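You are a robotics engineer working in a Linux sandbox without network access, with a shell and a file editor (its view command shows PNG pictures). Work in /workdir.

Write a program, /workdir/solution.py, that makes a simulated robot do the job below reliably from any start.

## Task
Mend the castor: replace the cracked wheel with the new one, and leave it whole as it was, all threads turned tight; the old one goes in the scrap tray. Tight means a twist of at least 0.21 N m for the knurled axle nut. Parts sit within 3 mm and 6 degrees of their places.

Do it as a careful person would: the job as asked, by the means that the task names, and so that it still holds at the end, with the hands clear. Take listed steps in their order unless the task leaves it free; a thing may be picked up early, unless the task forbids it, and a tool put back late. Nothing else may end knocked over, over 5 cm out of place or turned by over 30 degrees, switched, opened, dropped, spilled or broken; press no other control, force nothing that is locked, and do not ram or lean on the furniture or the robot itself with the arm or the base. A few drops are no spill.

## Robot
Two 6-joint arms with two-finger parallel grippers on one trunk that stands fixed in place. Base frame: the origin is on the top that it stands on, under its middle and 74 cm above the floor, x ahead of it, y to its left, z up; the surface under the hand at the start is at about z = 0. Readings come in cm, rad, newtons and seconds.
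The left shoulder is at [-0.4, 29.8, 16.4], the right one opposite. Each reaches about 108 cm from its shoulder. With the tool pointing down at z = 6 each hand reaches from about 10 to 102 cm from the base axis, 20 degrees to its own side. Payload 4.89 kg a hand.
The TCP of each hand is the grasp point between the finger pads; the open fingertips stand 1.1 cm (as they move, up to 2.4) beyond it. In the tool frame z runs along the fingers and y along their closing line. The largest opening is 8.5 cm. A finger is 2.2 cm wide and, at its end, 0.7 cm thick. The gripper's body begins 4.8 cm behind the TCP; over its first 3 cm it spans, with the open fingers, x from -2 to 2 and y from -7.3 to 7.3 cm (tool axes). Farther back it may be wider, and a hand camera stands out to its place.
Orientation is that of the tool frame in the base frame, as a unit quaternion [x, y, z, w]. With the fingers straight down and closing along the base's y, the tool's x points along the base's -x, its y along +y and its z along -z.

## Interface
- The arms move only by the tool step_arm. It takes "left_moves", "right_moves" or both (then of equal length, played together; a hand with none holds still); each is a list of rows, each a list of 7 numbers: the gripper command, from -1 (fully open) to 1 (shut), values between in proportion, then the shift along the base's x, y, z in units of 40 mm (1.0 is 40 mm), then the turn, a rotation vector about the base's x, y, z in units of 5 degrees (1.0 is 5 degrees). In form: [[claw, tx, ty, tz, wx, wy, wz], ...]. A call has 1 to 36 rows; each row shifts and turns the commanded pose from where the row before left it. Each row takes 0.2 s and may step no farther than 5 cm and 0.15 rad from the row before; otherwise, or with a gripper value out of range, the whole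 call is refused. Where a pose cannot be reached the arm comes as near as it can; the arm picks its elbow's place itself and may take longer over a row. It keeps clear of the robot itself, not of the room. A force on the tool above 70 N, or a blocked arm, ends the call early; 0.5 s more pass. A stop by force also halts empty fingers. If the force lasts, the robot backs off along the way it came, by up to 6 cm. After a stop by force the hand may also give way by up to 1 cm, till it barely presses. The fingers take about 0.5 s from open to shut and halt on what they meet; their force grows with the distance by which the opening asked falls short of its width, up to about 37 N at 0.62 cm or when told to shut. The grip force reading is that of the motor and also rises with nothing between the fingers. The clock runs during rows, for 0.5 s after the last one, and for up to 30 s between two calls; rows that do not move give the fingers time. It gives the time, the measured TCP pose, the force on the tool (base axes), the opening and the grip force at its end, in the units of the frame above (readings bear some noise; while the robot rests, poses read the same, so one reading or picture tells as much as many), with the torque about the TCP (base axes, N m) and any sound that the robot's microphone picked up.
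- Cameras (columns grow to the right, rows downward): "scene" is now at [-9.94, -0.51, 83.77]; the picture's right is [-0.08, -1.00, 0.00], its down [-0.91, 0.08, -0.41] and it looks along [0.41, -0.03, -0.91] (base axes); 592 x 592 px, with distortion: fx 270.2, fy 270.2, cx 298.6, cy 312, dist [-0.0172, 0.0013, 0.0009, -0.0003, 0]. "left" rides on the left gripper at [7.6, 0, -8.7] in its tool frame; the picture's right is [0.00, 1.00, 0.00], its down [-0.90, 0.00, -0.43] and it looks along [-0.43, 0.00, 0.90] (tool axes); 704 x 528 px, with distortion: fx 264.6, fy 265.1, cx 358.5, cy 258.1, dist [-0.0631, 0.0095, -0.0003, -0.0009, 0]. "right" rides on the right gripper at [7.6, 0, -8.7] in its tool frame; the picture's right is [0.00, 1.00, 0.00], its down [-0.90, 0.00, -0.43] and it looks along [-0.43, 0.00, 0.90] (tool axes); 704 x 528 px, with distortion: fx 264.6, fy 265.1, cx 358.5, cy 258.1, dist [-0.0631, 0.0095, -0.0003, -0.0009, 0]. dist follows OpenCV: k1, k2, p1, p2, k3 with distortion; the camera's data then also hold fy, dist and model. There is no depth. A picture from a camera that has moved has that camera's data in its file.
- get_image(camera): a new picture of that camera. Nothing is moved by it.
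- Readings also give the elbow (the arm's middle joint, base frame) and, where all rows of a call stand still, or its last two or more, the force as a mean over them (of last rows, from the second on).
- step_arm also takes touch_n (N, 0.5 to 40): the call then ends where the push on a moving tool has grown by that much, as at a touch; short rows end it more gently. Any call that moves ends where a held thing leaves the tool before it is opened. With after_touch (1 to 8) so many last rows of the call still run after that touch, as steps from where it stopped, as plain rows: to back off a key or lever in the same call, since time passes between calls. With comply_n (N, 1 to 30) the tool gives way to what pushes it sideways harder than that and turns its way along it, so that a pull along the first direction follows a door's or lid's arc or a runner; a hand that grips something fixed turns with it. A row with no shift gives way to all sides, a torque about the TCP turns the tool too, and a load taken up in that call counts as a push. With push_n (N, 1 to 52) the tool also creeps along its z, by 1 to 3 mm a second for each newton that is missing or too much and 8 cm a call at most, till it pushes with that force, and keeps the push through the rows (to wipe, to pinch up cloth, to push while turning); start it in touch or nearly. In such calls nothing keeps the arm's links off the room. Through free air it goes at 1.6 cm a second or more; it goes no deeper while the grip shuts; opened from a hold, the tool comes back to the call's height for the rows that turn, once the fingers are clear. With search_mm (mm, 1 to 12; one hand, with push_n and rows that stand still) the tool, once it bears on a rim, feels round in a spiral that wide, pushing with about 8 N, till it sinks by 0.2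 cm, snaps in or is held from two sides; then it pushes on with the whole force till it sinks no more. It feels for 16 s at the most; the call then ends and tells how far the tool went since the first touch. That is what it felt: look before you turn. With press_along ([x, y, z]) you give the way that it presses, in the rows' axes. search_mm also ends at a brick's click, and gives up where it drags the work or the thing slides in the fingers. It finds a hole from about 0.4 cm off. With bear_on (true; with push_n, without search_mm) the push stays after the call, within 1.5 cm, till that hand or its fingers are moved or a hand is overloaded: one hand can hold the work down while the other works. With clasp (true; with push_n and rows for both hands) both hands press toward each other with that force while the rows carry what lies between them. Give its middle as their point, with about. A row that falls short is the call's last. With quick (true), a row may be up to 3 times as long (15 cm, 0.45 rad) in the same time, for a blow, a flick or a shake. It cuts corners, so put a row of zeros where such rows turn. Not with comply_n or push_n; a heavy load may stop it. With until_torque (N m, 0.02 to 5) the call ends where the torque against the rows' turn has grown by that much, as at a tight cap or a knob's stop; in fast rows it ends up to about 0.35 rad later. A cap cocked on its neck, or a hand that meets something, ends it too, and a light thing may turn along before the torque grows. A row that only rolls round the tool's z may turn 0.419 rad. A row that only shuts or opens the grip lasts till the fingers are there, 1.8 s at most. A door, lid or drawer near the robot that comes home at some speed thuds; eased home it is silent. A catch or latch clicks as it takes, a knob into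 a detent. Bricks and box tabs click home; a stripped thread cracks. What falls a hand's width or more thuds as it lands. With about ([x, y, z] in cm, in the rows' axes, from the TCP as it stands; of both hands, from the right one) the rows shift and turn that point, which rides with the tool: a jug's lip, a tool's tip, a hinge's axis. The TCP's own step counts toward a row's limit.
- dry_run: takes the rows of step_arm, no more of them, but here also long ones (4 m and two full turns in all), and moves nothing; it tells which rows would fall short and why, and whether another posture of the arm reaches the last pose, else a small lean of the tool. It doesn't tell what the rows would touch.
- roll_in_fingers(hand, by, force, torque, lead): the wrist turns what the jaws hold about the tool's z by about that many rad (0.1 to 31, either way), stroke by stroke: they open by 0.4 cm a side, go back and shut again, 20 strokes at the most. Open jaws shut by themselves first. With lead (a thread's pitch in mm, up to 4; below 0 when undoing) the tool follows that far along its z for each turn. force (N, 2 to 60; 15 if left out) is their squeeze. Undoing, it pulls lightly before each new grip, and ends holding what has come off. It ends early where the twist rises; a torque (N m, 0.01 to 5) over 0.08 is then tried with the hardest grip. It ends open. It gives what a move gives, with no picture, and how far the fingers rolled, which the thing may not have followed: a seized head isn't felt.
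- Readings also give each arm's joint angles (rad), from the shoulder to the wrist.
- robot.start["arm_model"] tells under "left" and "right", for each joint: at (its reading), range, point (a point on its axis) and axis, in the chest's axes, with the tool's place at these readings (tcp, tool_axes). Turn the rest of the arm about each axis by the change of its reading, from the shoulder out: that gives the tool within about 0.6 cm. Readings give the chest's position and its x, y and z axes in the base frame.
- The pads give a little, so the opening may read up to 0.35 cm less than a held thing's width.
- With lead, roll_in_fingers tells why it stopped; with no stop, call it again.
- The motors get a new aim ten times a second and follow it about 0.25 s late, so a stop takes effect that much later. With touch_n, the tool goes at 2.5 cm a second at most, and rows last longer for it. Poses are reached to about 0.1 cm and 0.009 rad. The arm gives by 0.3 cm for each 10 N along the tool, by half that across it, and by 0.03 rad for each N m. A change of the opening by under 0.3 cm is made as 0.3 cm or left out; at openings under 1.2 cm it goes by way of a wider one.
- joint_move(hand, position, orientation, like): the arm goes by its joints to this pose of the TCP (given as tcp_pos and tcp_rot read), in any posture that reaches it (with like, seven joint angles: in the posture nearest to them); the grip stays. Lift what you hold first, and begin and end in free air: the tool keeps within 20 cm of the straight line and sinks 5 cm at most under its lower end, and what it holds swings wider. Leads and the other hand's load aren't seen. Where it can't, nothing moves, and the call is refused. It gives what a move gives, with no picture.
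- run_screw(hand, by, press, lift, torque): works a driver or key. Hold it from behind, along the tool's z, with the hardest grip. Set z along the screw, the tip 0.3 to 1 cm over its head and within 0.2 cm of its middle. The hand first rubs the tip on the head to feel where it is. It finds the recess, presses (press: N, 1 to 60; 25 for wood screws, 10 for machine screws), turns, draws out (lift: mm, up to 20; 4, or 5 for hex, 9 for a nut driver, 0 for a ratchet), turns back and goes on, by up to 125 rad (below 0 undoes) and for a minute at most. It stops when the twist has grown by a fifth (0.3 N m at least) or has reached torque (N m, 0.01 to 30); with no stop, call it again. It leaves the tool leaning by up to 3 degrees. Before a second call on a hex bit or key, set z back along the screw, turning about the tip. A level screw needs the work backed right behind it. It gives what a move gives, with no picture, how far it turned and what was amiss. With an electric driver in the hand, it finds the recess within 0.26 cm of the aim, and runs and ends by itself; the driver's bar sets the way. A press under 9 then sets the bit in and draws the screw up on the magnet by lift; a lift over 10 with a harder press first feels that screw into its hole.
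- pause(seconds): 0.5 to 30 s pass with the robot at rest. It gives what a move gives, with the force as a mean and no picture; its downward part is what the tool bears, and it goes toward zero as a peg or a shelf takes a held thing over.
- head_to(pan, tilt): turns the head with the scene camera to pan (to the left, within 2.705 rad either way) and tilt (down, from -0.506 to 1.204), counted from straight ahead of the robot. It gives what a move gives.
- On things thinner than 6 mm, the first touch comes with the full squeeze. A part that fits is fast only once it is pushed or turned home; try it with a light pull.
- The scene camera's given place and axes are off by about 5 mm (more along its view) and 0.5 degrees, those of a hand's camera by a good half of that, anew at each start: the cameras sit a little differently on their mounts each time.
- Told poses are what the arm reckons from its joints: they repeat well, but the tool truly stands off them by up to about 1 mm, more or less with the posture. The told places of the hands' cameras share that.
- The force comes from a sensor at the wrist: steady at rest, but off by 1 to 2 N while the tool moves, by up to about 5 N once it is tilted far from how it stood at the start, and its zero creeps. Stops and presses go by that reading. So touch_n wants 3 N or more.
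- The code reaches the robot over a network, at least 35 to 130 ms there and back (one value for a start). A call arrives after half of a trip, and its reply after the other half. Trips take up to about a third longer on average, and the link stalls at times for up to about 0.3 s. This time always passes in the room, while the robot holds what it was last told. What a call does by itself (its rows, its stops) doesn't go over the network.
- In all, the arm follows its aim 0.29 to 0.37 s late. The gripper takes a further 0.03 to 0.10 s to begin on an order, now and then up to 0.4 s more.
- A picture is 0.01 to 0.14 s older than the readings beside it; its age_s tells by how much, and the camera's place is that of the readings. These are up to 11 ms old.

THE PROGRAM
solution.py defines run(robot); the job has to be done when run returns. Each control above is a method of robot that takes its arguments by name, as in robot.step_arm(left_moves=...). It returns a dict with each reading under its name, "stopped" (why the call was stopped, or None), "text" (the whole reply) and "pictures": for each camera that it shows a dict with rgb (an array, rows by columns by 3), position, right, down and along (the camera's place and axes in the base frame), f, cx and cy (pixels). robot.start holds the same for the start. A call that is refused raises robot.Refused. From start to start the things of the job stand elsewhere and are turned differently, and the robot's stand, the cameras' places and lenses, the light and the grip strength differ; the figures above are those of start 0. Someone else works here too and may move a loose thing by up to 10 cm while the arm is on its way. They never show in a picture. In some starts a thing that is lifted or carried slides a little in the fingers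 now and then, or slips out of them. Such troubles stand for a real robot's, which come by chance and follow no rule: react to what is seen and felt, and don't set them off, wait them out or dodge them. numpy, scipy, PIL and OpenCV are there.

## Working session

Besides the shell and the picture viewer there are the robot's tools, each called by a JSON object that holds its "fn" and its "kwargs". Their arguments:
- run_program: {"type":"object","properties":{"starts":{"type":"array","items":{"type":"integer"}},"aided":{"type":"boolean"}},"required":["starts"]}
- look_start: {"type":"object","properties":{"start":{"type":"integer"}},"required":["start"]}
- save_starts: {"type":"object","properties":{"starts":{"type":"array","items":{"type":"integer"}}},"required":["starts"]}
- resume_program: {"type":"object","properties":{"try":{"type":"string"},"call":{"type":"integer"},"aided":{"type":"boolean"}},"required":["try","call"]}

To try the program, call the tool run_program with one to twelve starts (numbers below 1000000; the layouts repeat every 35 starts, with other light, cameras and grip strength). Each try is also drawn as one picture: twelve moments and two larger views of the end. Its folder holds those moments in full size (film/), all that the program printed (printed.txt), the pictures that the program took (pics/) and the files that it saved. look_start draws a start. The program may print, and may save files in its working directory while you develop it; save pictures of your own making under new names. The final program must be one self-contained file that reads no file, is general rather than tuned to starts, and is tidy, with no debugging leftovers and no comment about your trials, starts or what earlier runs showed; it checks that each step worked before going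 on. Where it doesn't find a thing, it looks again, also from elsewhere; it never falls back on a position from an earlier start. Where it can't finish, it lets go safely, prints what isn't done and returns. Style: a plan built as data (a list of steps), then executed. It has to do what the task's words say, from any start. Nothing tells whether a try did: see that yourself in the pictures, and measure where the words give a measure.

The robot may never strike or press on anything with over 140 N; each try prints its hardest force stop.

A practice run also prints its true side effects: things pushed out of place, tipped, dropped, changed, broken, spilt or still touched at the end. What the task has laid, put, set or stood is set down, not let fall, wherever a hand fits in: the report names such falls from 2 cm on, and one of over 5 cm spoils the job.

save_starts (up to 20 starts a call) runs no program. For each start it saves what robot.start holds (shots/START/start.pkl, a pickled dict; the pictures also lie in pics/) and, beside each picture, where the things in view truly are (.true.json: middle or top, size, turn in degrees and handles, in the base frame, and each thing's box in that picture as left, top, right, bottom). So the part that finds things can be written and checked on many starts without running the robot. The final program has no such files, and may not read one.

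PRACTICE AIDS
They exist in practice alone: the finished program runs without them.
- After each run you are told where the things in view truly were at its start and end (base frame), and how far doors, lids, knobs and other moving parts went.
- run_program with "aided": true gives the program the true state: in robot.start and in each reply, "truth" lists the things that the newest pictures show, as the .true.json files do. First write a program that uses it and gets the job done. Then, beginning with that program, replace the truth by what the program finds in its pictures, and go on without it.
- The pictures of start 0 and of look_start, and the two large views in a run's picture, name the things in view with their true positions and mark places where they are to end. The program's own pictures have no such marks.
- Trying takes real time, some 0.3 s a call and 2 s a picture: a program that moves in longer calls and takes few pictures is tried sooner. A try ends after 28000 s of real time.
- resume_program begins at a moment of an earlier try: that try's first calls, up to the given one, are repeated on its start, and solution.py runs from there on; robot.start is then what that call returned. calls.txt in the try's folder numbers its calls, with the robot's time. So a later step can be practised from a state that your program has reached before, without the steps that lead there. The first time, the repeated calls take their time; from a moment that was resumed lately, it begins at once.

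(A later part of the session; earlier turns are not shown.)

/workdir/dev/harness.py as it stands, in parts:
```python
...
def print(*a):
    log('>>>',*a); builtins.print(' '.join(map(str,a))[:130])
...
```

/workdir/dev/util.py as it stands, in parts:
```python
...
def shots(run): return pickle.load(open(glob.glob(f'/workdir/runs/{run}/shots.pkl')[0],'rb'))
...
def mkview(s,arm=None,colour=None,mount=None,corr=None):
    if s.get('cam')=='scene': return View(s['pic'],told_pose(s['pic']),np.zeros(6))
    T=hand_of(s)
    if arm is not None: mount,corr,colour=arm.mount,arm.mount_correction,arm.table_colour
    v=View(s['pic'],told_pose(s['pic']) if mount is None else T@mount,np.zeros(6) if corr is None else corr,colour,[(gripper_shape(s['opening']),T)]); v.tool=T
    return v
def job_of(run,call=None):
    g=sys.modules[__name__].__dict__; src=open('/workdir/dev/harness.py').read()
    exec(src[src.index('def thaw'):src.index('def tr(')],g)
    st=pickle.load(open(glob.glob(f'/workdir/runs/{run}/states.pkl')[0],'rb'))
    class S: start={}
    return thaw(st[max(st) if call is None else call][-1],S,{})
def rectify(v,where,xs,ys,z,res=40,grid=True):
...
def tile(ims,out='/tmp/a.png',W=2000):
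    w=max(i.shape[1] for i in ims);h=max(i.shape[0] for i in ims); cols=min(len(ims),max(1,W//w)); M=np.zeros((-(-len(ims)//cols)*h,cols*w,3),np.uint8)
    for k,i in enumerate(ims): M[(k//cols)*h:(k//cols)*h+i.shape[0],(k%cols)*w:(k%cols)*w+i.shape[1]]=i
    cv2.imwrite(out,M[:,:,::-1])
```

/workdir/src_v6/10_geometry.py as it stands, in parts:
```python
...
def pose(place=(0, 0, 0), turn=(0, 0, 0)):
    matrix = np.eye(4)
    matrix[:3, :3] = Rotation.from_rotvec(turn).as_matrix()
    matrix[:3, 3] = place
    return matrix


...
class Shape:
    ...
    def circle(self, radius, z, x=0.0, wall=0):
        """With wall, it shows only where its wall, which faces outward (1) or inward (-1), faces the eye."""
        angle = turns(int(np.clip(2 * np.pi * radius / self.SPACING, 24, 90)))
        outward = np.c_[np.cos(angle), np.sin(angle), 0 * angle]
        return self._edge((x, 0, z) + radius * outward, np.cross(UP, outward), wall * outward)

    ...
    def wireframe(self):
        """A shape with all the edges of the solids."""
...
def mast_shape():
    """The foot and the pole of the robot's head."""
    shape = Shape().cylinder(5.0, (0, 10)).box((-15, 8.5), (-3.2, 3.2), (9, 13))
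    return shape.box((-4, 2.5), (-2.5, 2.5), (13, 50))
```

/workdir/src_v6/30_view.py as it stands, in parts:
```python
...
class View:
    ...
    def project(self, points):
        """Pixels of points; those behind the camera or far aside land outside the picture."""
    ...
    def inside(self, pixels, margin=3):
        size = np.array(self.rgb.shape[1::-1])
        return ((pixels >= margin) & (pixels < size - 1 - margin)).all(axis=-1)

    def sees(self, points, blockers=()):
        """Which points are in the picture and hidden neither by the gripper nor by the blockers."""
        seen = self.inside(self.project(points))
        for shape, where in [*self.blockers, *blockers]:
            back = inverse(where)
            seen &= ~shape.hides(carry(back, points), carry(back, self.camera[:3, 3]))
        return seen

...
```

View /tmp/a.png

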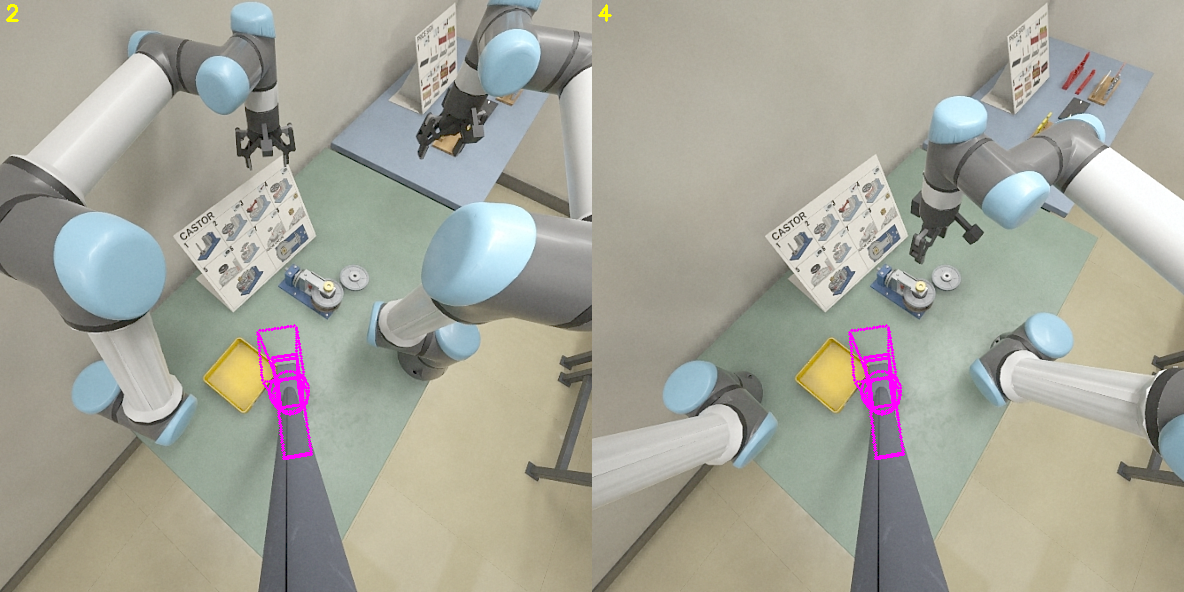

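```bash
cd /workdir && rm -f /tmp/a.png; cat > /tmp/v.py <<'E'
import sys; sys.path.insert(0,'/workdir/dev')
from util import *
W=mast_shape().wireframe(); C=[]
for run in ('026_start1','026_start30','026_start14','026_start3','031_start100'):
    S=shots(run); job=job_of(run)
    for i,s in enumerate(S):
        if s['cam']=='scene': continue
        v=mkview(s,job.arm if s['cam']==job.arm.side else None)
        n=v.sees(np.array([[0,0,z] for z in np.arange(0,36,2.)])).sum()
        C.append((n,run,i,v,s['p'])); C.sort(key=lambda c:-c[0]); C=C[:10]
ims=[]
for n,run,i,v,p in C[:10:2]:
    print(n,run,i,p); im=(255*(v.rgb/255)**0.6).astype(np.uint8); px=v.project(W.points)
    for p in px[v.inside(px)][::2]: cv2.circle(im,(int(p[0]),int(p[1])),1,(255,0,255),-1)
    ims.append(im)
f=cv2.imread('/workdir/runs/026_start21/film/07_370s.png')[:,120:520,::-1]; ims.append(cv2.resize(f,(528,528)))
tile(ims,W=2200)
E
python3 /tmp/v.py
```

```text
10 026_start1 37 [7.9, 12.16, 18.02]
10 026_start30 3 [26.61, 13.84, 31.95]
9 026_start1 3 [28.4, -15.68, 31.98]
9 026_start3 3 [27.81, -14.41, 31.98]
9 026_start3 35 [7.67, 12.75, 18.03]
```

View /tmp/a.png

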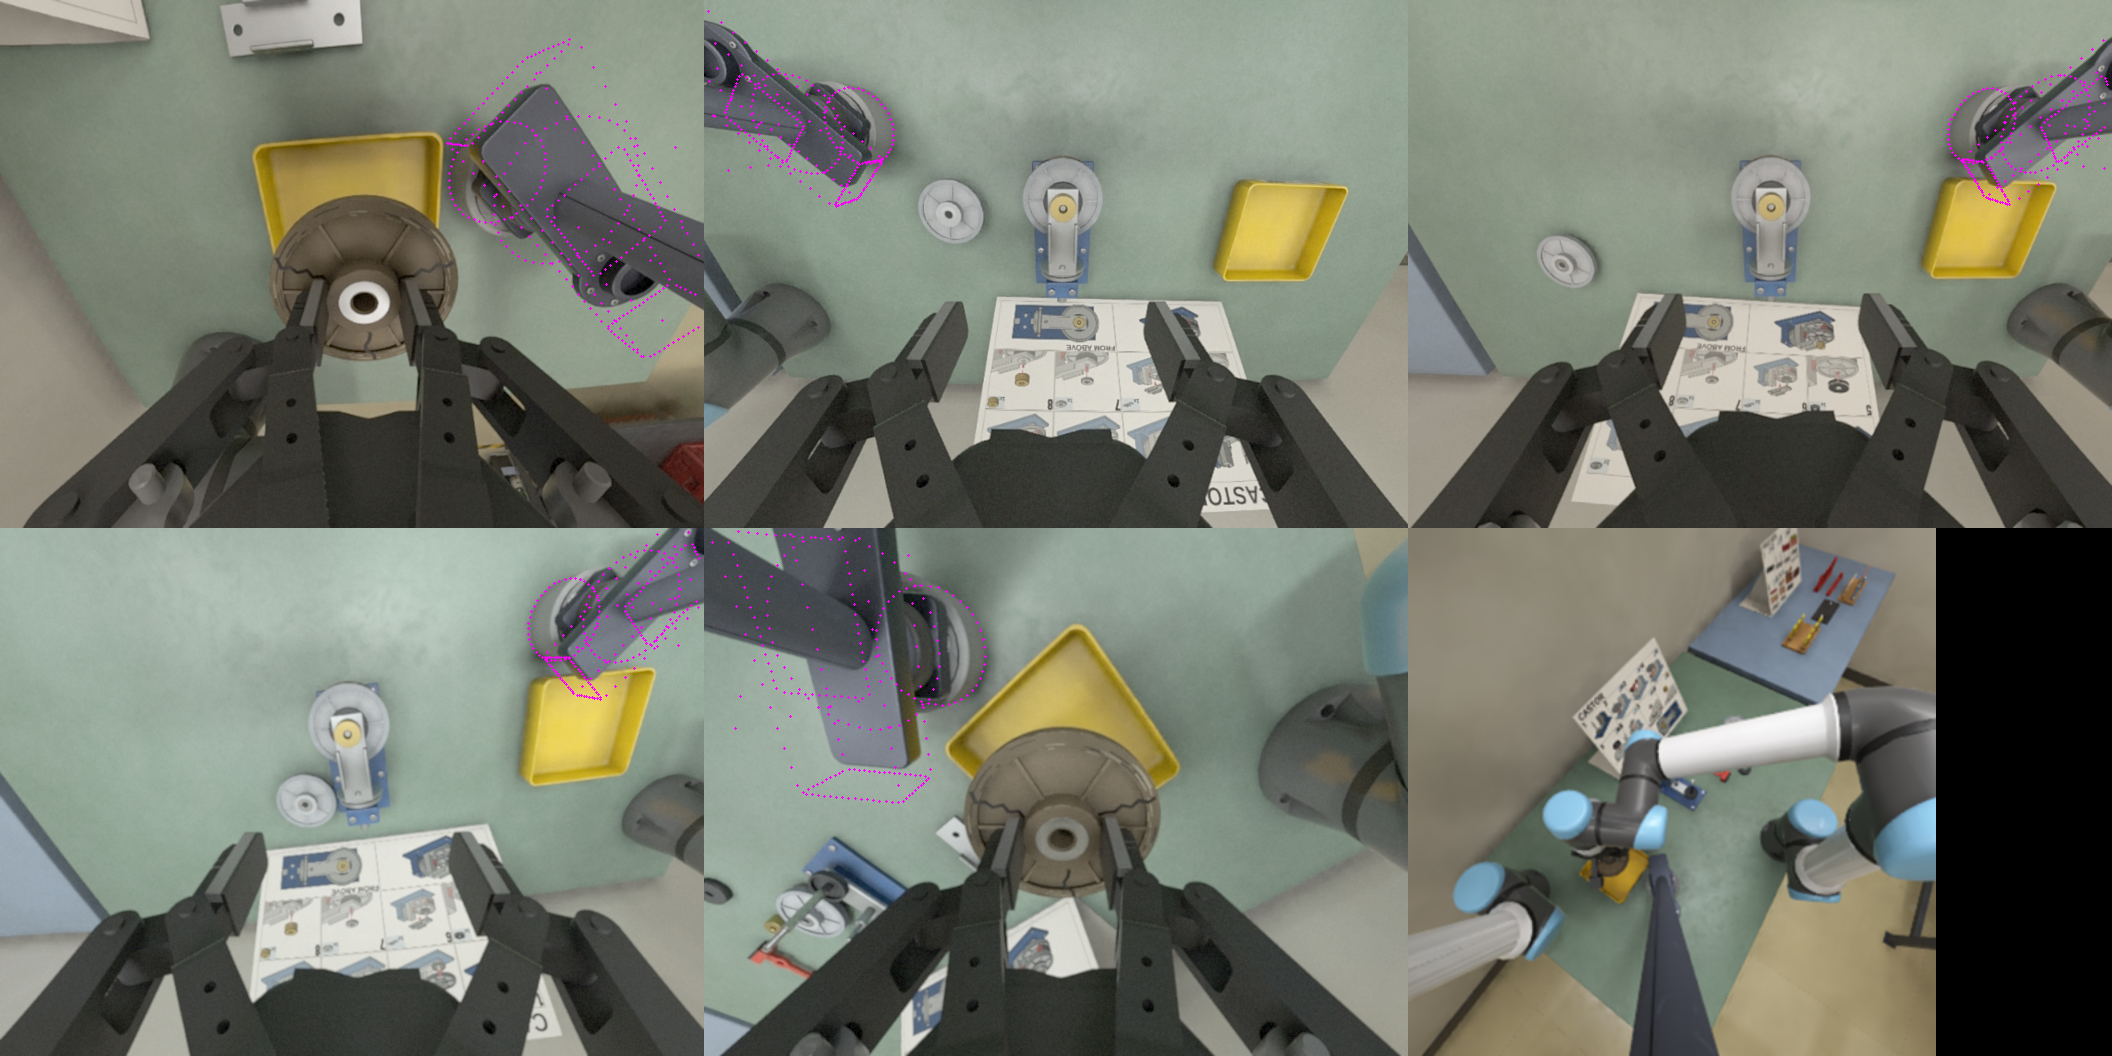

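```bash
cd /workdir && cat > /tmp/v.py <<'E'
import sys; sys.path.insert(0,'/workdir/dev')
from util import *
ims=[]
plane=pose(turn=(np.pi/2,0,0))
for run,i in (('026_start1',37),('026_start3',35),('026_start3',3),('026_start30',3)):
    S=shots(run); job=job_of(run); v=mkview(S[i],job.arm); v.rgb=255*(v.rgb/255)**0.6
    im=rectify(v,plane,(-12,10),(4,36),0,res=20,grid=False)
    for x in range(-10,11,5): c=(x+12)*20; im[::3,min(c,439)]=(255,0,255); cv2.putText(im,str(x),(c+2,12),0,.45,(255,255,0),1)
    for z in range(5,36,5): r=(36-z)*20; im[r,::3]=(255,0,255); cv2.putText(im,str(z),(2,r-2),0,.45,(255,255,0),1)
    ims.append(im)
tile(ims,W=1800)
E
python3 /tmp/v.py
```

```text
(no output)
```

View /tmp/a.png

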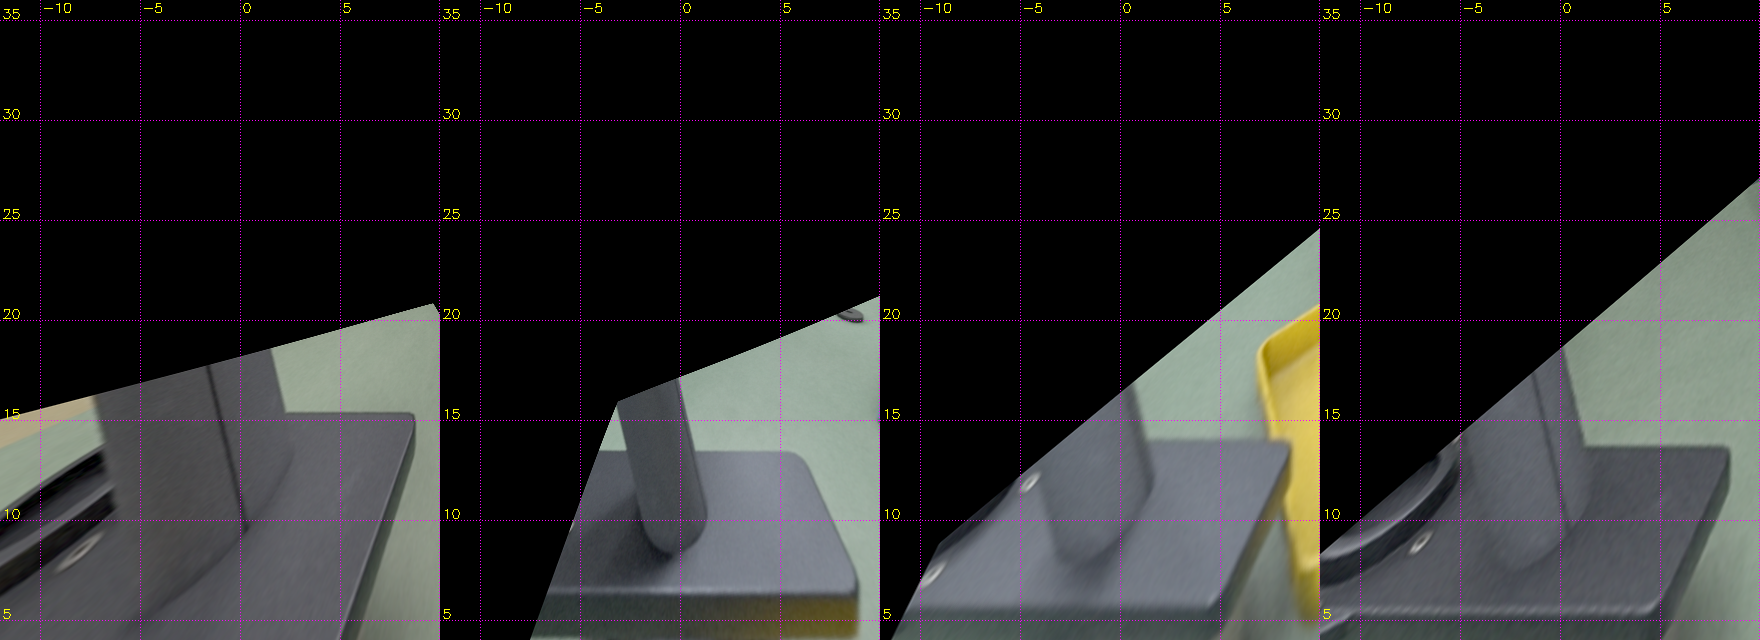

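```bash
cd /workdir && wc -l src/*.py && cat src/10_geometry.py && cat src/50_arm.py
```

```text
  249 src/10_geometry.py
  100 src/20_shapes.py
  114 src/25_parts.py
  208 src/30_view.py
   58 src/35_fallen.py
   38 src/40_table.py
  139 src/50_arm.py
  679 src/60_job.py
   57 src/70_plan.py
 1642 total
import functools
import itertools
from dataclasses import dataclass
from typing import Callable

import cv2
import numpy as np
from scipy import ndimage, optimize, spatial
from scipy.spatial.transform import Rotation

UP = np.array([0.0, 0.0, 1.0])


class Trouble(Exception):
    """A step did not work."""


# ---------------------------------------------------------------- poses (4 x 4 matrices, cm)

def pose(place=(0, 0, 0), turn=(0, 0, 0)):
    matrix = np.eye(4)
    matrix[:3, :3] = Rotation.from_rotvec(turn).as_matrix()
    matrix[:3, 3] = place
    return matrix


def level(x, y, z, yaw=0.0):
    return pose((x, y, z), (0, 0, yaw))


def leaning(angle):
    """A turn about the fingers' closing line; above zero it lifts the hand's camera."""
    return pose(turn=(0, angle, 0))


def at_height(matrix, z):
    return level(0, 0, z - matrix[2, 3]) @ matrix


def raised(matrix, by):
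    return level(0, 0, by) @ matrix


def carry(matrix, points):
    return np.asarray(points, float) @ matrix[:3, :3].T + matrix[:3, 3]


def inverse(matrix):
    return np.linalg.inv(matrix)


def yaw_of(matrix):
    return np.arctan2(matrix[1, 0], matrix[0, 0])


def tilt_of(matrix):
    return np.arccos(np.clip(matrix[2, 2], -1, 1))


def slant_of(matrix):
    """What is left of a pose's turn once its yaw is taken out, as a rotation vector."""
    return turn_of(level(0, 0, 0, -yaw_of(matrix)) @ matrix)


def turn_of(matrix):
    return Rotation.from_matrix(matrix[:3, :3]).as_rotvec()


def wrap(angle):
    return (angle + np.pi) % (2 * np.pi) - np.pi


def turns(count):
    return np.arange(count) * 2 * np.pi / count


def distance(a, b):
    """Distance between two poses in the table's plane."""
    return float(np.hypot(*(a - b)[:2, 3]))


def alike(a, b):
    change = inverse(a) @ b
    return np.linalg.norm(change[:3, 3]) < 1.0 and np.linalg.norm(turn_of(change)) < 0.3


# ---------------------------------------------------------------- shapes

class Shape:
    """Edges that show in pictures, solids that hide them, and points of known colour."""

    SPACING = 0.2

    def __init__(self):
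        self.points = self.tangents = self.facings = np.zeros((0, 3))
        self.solids = []
        self.patches = []

    def _edge(self, points, tangents, facings=0.0):
        self.points = np.vstack([self.points, points])
        self.tangents = np.vstack([self.tangents, np.broadcast_to(tangents, points.shape)])
        self.facings = np.vstack([self.facings, np.broadcast_to(facings, points.shape)])
        return self

    def circle(self, radius, z, x=0.0, wall=0):
        """With wall, it shows only where its wall, which faces outward (1) or inward (-1), faces the eye."""
        angle = turns(int(np.clip(2 * np.pi * radius / self.SPACING, 24, 90)))
        outward = np.c_[np.cos(angle), np.sin(angle), 0 * angle]
        return self._edge((x, 0, z) + radius * outward, np.cross(UP, outward), wall * outward)

    def line(self, a, b):
        a, b = np.array(a, float), np.array(b, float)
        length = np.linalg.norm(b - a)
        count = int(np.clip(length / self.SPACING, 4, 40))
        return self._edge(a + np.outer((np.arange(count) + 1) / (count + 1), b - a), (b - a) / length)

    def rectangle(self, xs, ys, z):
        corners = [(xs[0], ys[0], z), (xs[1], ys[0], z), (xs[1], ys[1], z), (xs[0], ys[1], z)]
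        for a, b in zip(corners, corners[1:] + corners[:1]):
            self.line(a, b)
        return self

    def cylinder(self, radius, zs, x=0.0, rims=()):
        self.solids.append((np.array([x - radius, -radius, zs[0]]), np.array([x + radius, radius, zs[1]]), True))
        for z in rims:
            self.circle(radius, z, x)
        return self

    def box(self, xs, ys, zs, rims=()):
        low, high = np.sort([xs, ys, zs], axis=1).T
        self.solids.append((low, high, False))
        for z in rims:
            self.rectangle(xs, ys, z)
        return self

    def patch(self, colour, points):
        self.patches.append((colour, np.array(points, float)))
        return self

    def band(self, colour, radius, z, count=12):
        angle = turns(count)
        return self.patch(colour, np.c_[radius * np.cos(angle), radius * np.sin(angle), np.full(count, z)])

    def area(self, colour, xs, ys, z):
        return self.patch(colour, [(x, y, z) for x in xs for y in ys])

    def add(self, other, z):
        """Takes in another shape, raised by z."""
        self._edge(other.points + z * UP, other.tangents, other.facings)
        self.solids += [(low + z * UP, high + z * UP, is_round) for low, high, is_round in other.solids]
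        return self

    def wireframe(self):
        """A shape with all the edges of the solids."""
        shape = Shape()
        for low, high, is_round in self.solids:
            xs, ys, zs = zip(low, high)
            if is_round:
                shape.cylinder(high[1], zs, np.mean(xs), rims=zs)
            else:
                shape.box(xs, ys, zs, rims=zs)
                for x, y in itertools.product(xs, ys):
                    shape.line((x, y, zs[0]), (x, y, zs[1]))
        return shape

    def padded(self, margin):
        shape = Shape()
        shape.solids = [(low - margin, high + margin, is_round) for low, high, is_round in self.solids]
        return shape

    def surface(self):
        """Points all over the solids, at most 1 cm apart."""
        found = []
        for low, high, is_round in self.solids:
            axes = [np.linspace(-1, 1, int(size) + 3) for size in high - low]
            unit = np.stack(np.meshgrid(*axes), -1).reshape(-1, 3)
            unit = unit[np.abs(unit).max(axis=1) == 1]
            if is_round:
                unit[:, :2] /= np.maximum(np.hypot(*unit[:, :2].T), 1)[:, None]
            found.append((low + high) / 2 + unit * (high - low) / 2)
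        return np.vstack(found)

    def facing_up(self, where):
        """The patches, cut down to their points that show from straight above in this pose."""
        up = where[2, :3]
        return [(colour, points[~self.hides(points + 0.15 * up, 1e3 * up)]) for colour, points in self.patches]

    def gap(self, points):
        """Least distance of points from the solids, but for those solids that they all stay above."""
        least = np.inf
        for low, high, is_round in self.solids:
            if high[2] + 0.05 > points[:, 2].min():
                off, half = np.abs(points - (low + high) / 2), (high - low) / 2
                if is_round:
                    off[:, 0], off[:, 1] = np.hypot(off[:, 0], off[:, 1]), 0
                least = min(least, np.linalg.norm(np.maximum(off - half, 0), axis=1).min())
        return least

    def hides(self, points, eye):
        """Which points lie behind a solid as seen from the eye, all in the shape's frame."""
        ray = eye - points
        ray = np.where(np.abs(ray) < 1e-9, 1e-9, ray)
        hidden = np.zeros(len(points), bool)
        for low, high, is_round in self.solids:
            ends = np.stack([(low + 0.01 - points) / ray, (high - 0.01 - points) / ray])
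            enter, leave = ends.min(0).max(1), ends.max(0).min(1)
            if is_round:
                off = points[:, :2] - (low[:2] + high[:2]) / 2
                square = (ray[:, :2] ** 2).sum(1)
                middle = -(off * ray[:, :2]).sum(1) / square
                half = middle ** 2 - ((off ** 2).sum(1) - ((high[0] - low[0]) / 2 - 0.01) ** 2) / square
                half = np.where(half > 0, np.sqrt(np.abs(half)), -1.0)
                enter, leave = np.maximum(enter, middle - half), np.minimum(leave, middle + half)
            hidden |= np.maximum(enter, 0) < np.minimum(leave, 1)
        return hidden


def fingertip(opening):
    """How far the fingertips stand beyond the TCP at this opening."""
    return float(np.interp(opening, [0, 2.0, 3.5, 4.5, 5.5, 6.5, 7.5, 8.5],
                           [2.36, 2.39, 2.29, 2.14, 1.96, 1.73, 1.44, 1.07]))


def gripper_shape(opening):
    """The gripper in the hand's frame: the tool's, turned so that z is up."""
    tip, half = -fingertip(opening), opening / 2
    shape = Shape().box((-3.9, 3.9), (-4.2, 4.2), (7.4, 14)).box((-2.1, 2.1), (-4.5, 4.5), (4.7, 9))
    for side in (-1, 1):
        shape.box((-1.25, 1.25), (side * (half - 0.12), side * (half + 0.95)), (tip - 0.15, tip + 4.0))
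        shape.box((-1.3, 1.3), (side * half, side * (half + 1.8)), (tip + 1.2, tip + 4.2))
        shape.box((-2.1, 2.1), (side * (half - 0.2), side * (half + 3.4)), (tip + 3.6, 9))
        shape.box((-2.1, 2.1), (side * 0.6, side * 7.4), (tip + 5.6, 9))
    return shape


@functools.cache
def hand_points(opening):
    """Points all over the gripper, its camera and the wrist."""
    shape = gripper_shape(opening).cylinder(6.5, (13, 30))
    for out, back in ((8.4, 7.6), (9.6, 9.2), (11, 11.3)):
        shape.box((-out, 0), (-3.2, 3.2), (back, 14))
    return np.maximum(shape.surface, (-np.inf, -np.inf, -fingertip(opening)))


def mast_shape():
    """The foot and the pole of the robot's head."""
    shape = Shape().cylinder(5.0, (0, 10)).box((-15, 8.5), (-3.2, 3.2), (9, 13))
    return shape.box((-4, 2.5), (-2.5, 2.5), (13, 50))


# ---------------------------------------------------------------- an arm

class Arm:
    FLIP = pose(turn=(0, np.pi, 0))
    WRIST_OFFSET = 13.3      # of the hand from the plane in which the arm folds
    ROLL_LIMIT = 2.9

    def __init__(self, robot, side):
        self.robot, self.side = robot, side
        self.sign = 1 if side == "left" else -1
        self.state = robot.start
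        self.base = np.add(robot.start["arm_model"][side]["point"][0], robot.start["chest position"])[:2]
        self.mount = self.table_colour = None
        self.mount_correction = np.zeros(6)
        self.claw = -1.0
        self.aim = self.hand

    def reading(self, name):
        return np.array(self.state[f"{self.side}_{name}"], float)

    @property
    def hand(self):
        return pose(self.reading("tcp_pos"), Rotation.from_quat(self.reading("tcp_rot")).as_rotvec()) @ self.FLIP

    @property
    def opening(self):
        return float(self.reading("opening"))

    def rest(self, seconds=0.5):
        self.state = self.robot.pause(seconds=seconds)

    def look(self):
        """A view from the hand's camera, which is taken to be fixed to the hand."""
        self.rest()
        picture = self.robot.get_image(camera=self.side)["pictures"][self.side]
        if self.mount is None:
            self.mount = inverse(self.hand) @ told_pose(picture)
        view = View(picture, self.hand @ self.mount, self.mount_correction, self.table_colour,
                    [(gripper_shape(self.opening), self.hand)])
        self.table_colour = view.table_colour
        return view

    def polar(self, hand):
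        """A pose as the arm's heading, the reach, the height and the wrist's roll."""
        x, y = hand[:2, 3] - self.base
        reach = max(np.hypot(x, y), self.WRIST_OFFSET)
        heading = np.arctan2(y, x) + self.sign * np.arcsin(self.WRIST_OFFSET / reach)
        return np.array([heading, reach, hand[2, 3], wrap(yaw_of(hand) - heading)])

    def from_polar(self, heading, reach, z, roll):
        bearing = heading - self.sign * np.arcsin(self.WRIST_OFFSET / reach)
        return level(*(self.base + reach * np.array([np.cos(bearing), np.sin(bearing)])), z, heading + roll)

    def rolled(self, hand, roll):
        """The same place with the wrist at this roll."""
        return level(*hand[:3, 3], self.polar(hand)[0] + np.clip(roll, -self.ROLL_LIMIT, self.ROLL_LIMIT))

    def arc(self, start, goal, count=10):
        """Poses that lead round the arm's base and keep the wrist within its range."""
        first, last = (np.r_[self.polar(end), slant_of(end)] for end in (start, goal))
        return [self.from_polar(*between[:4]) @ pose(turn=between[4:])
                for between in np.linspace(first, last, count + 1)[1:-1]] + [goal]

    def body(self, hand, opening):
        """Points all over the hand and the joints behind it."""
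        last = carry(hand, (0, 0, 24.2))
        sideways = level(0, 0, 0, self.polar(level(*last))[0])[:3, 1]
        link = np.cross(sideways, hand[:3, 2])
        before = last - 10 * link / np.linalg.norm(link)
        return np.vstack([carry(hand, hand_points(round(opening, 1))),
                          before + JOINT, before + self.sign * 12.7 * sideways + JOINT])

    def rows(self, poses, step=4.0, turn=0.14):
        rows, here = [], self.aim
        for there in poses:
            shift, spin = (there - here)[:3, 3], turn_of(there @ inverse(here))
            count = int(max(np.linalg.norm(shift) / step, np.linalg.norm(spin) / turn)) + 1
            rows += [[self.claw, *(shift / 4 / count).tolist(), *(np.degrees(spin) / 5 / count).tolist()]] * count
            here = there
        return rows

    def play(self, rows, goal, **options):
        """Runs rows that lead to the goal; tells whether the touch or twist that options ask for ended them."""
        for first in range(0, len(rows), 36):
            self.state = self.robot.step_arm(**{f"{self.side}_moves": rows[first:first + 36]}, **options)
            why = self.state["stopped"]
            if why:
                way = (goal - self.aim)[:3, 3]
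                share = (self.hand - self.aim)[:3, 3] @ way / max(way @ way, 1e-9)
                self.aim = level(*(share * way)) @ self.aim if "row's line" in why else self.hand
                if options and "asked" in why:
                    return True
                raise Trouble(why)
        self.aim = goal
        return False

    def move(self, *poses):
        for way in (poses, poses[-1:]):
            self.play(self.rows(way), way[-1])
            if np.linalg.norm((self.hand - self.aim)[:3, 3]) < 0.5:
                return
            self.aim = self.hand
        raise Trouble("the arm fell short of its aim")

    def go_to_height(self, z):
        self.move(at_height(self.aim, z))

    def feel(self, goal, step=0.2, force=4.0):
        """Moves slowly; tells whether the hand touched something on the way."""
        return self.play(self.rows([goal], step), goal, touch_n=force)

    def feel_to_height(self, z, step=0.2, force=4.0):
        return self.feel(at_height(self.aim, z), step, force)

    def settle(self, goal):
        """Comes down to a pose in stages, and makes up for their mean error in the last."""
        errors = []
        for above in (0.9, 0.6, 0.3):
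            self.move(raised(goal, above))
            error = inverse(self.aim) @ self.hand
            errors.append([error[:3, 3], turn_of(error)])
        self.aim = self.aim @ pose(*0.75 * np.mean(errors, axis=0))
        self.move(goal)

    def roll(self, angle, per_row=0.4, **options):
        count = int(abs(angle) / per_row) + 1
        spin = np.degrees(self.aim[:3, 2] * angle / count) / 5
        return self.play([[self.claw, 0.0, 0.0, 0.0, *spin.tolist()]] * count,
                         self.aim @ level(0, 0, 0, angle), **options)

    def jaws(self, opening):
        self.claw = float(np.clip(1 - opening / 4.25, -1, 1))
        self.play([[self.claw] + [0.0] * 6] * 2, self.aim)

    def reaches(self, poses):
        rows = self.rows(poses, step=60, turn=1.5)
        return "every row is in reach" in self.robot.dry_run(**{f"{self.side}_moves": rows})["text"]
```

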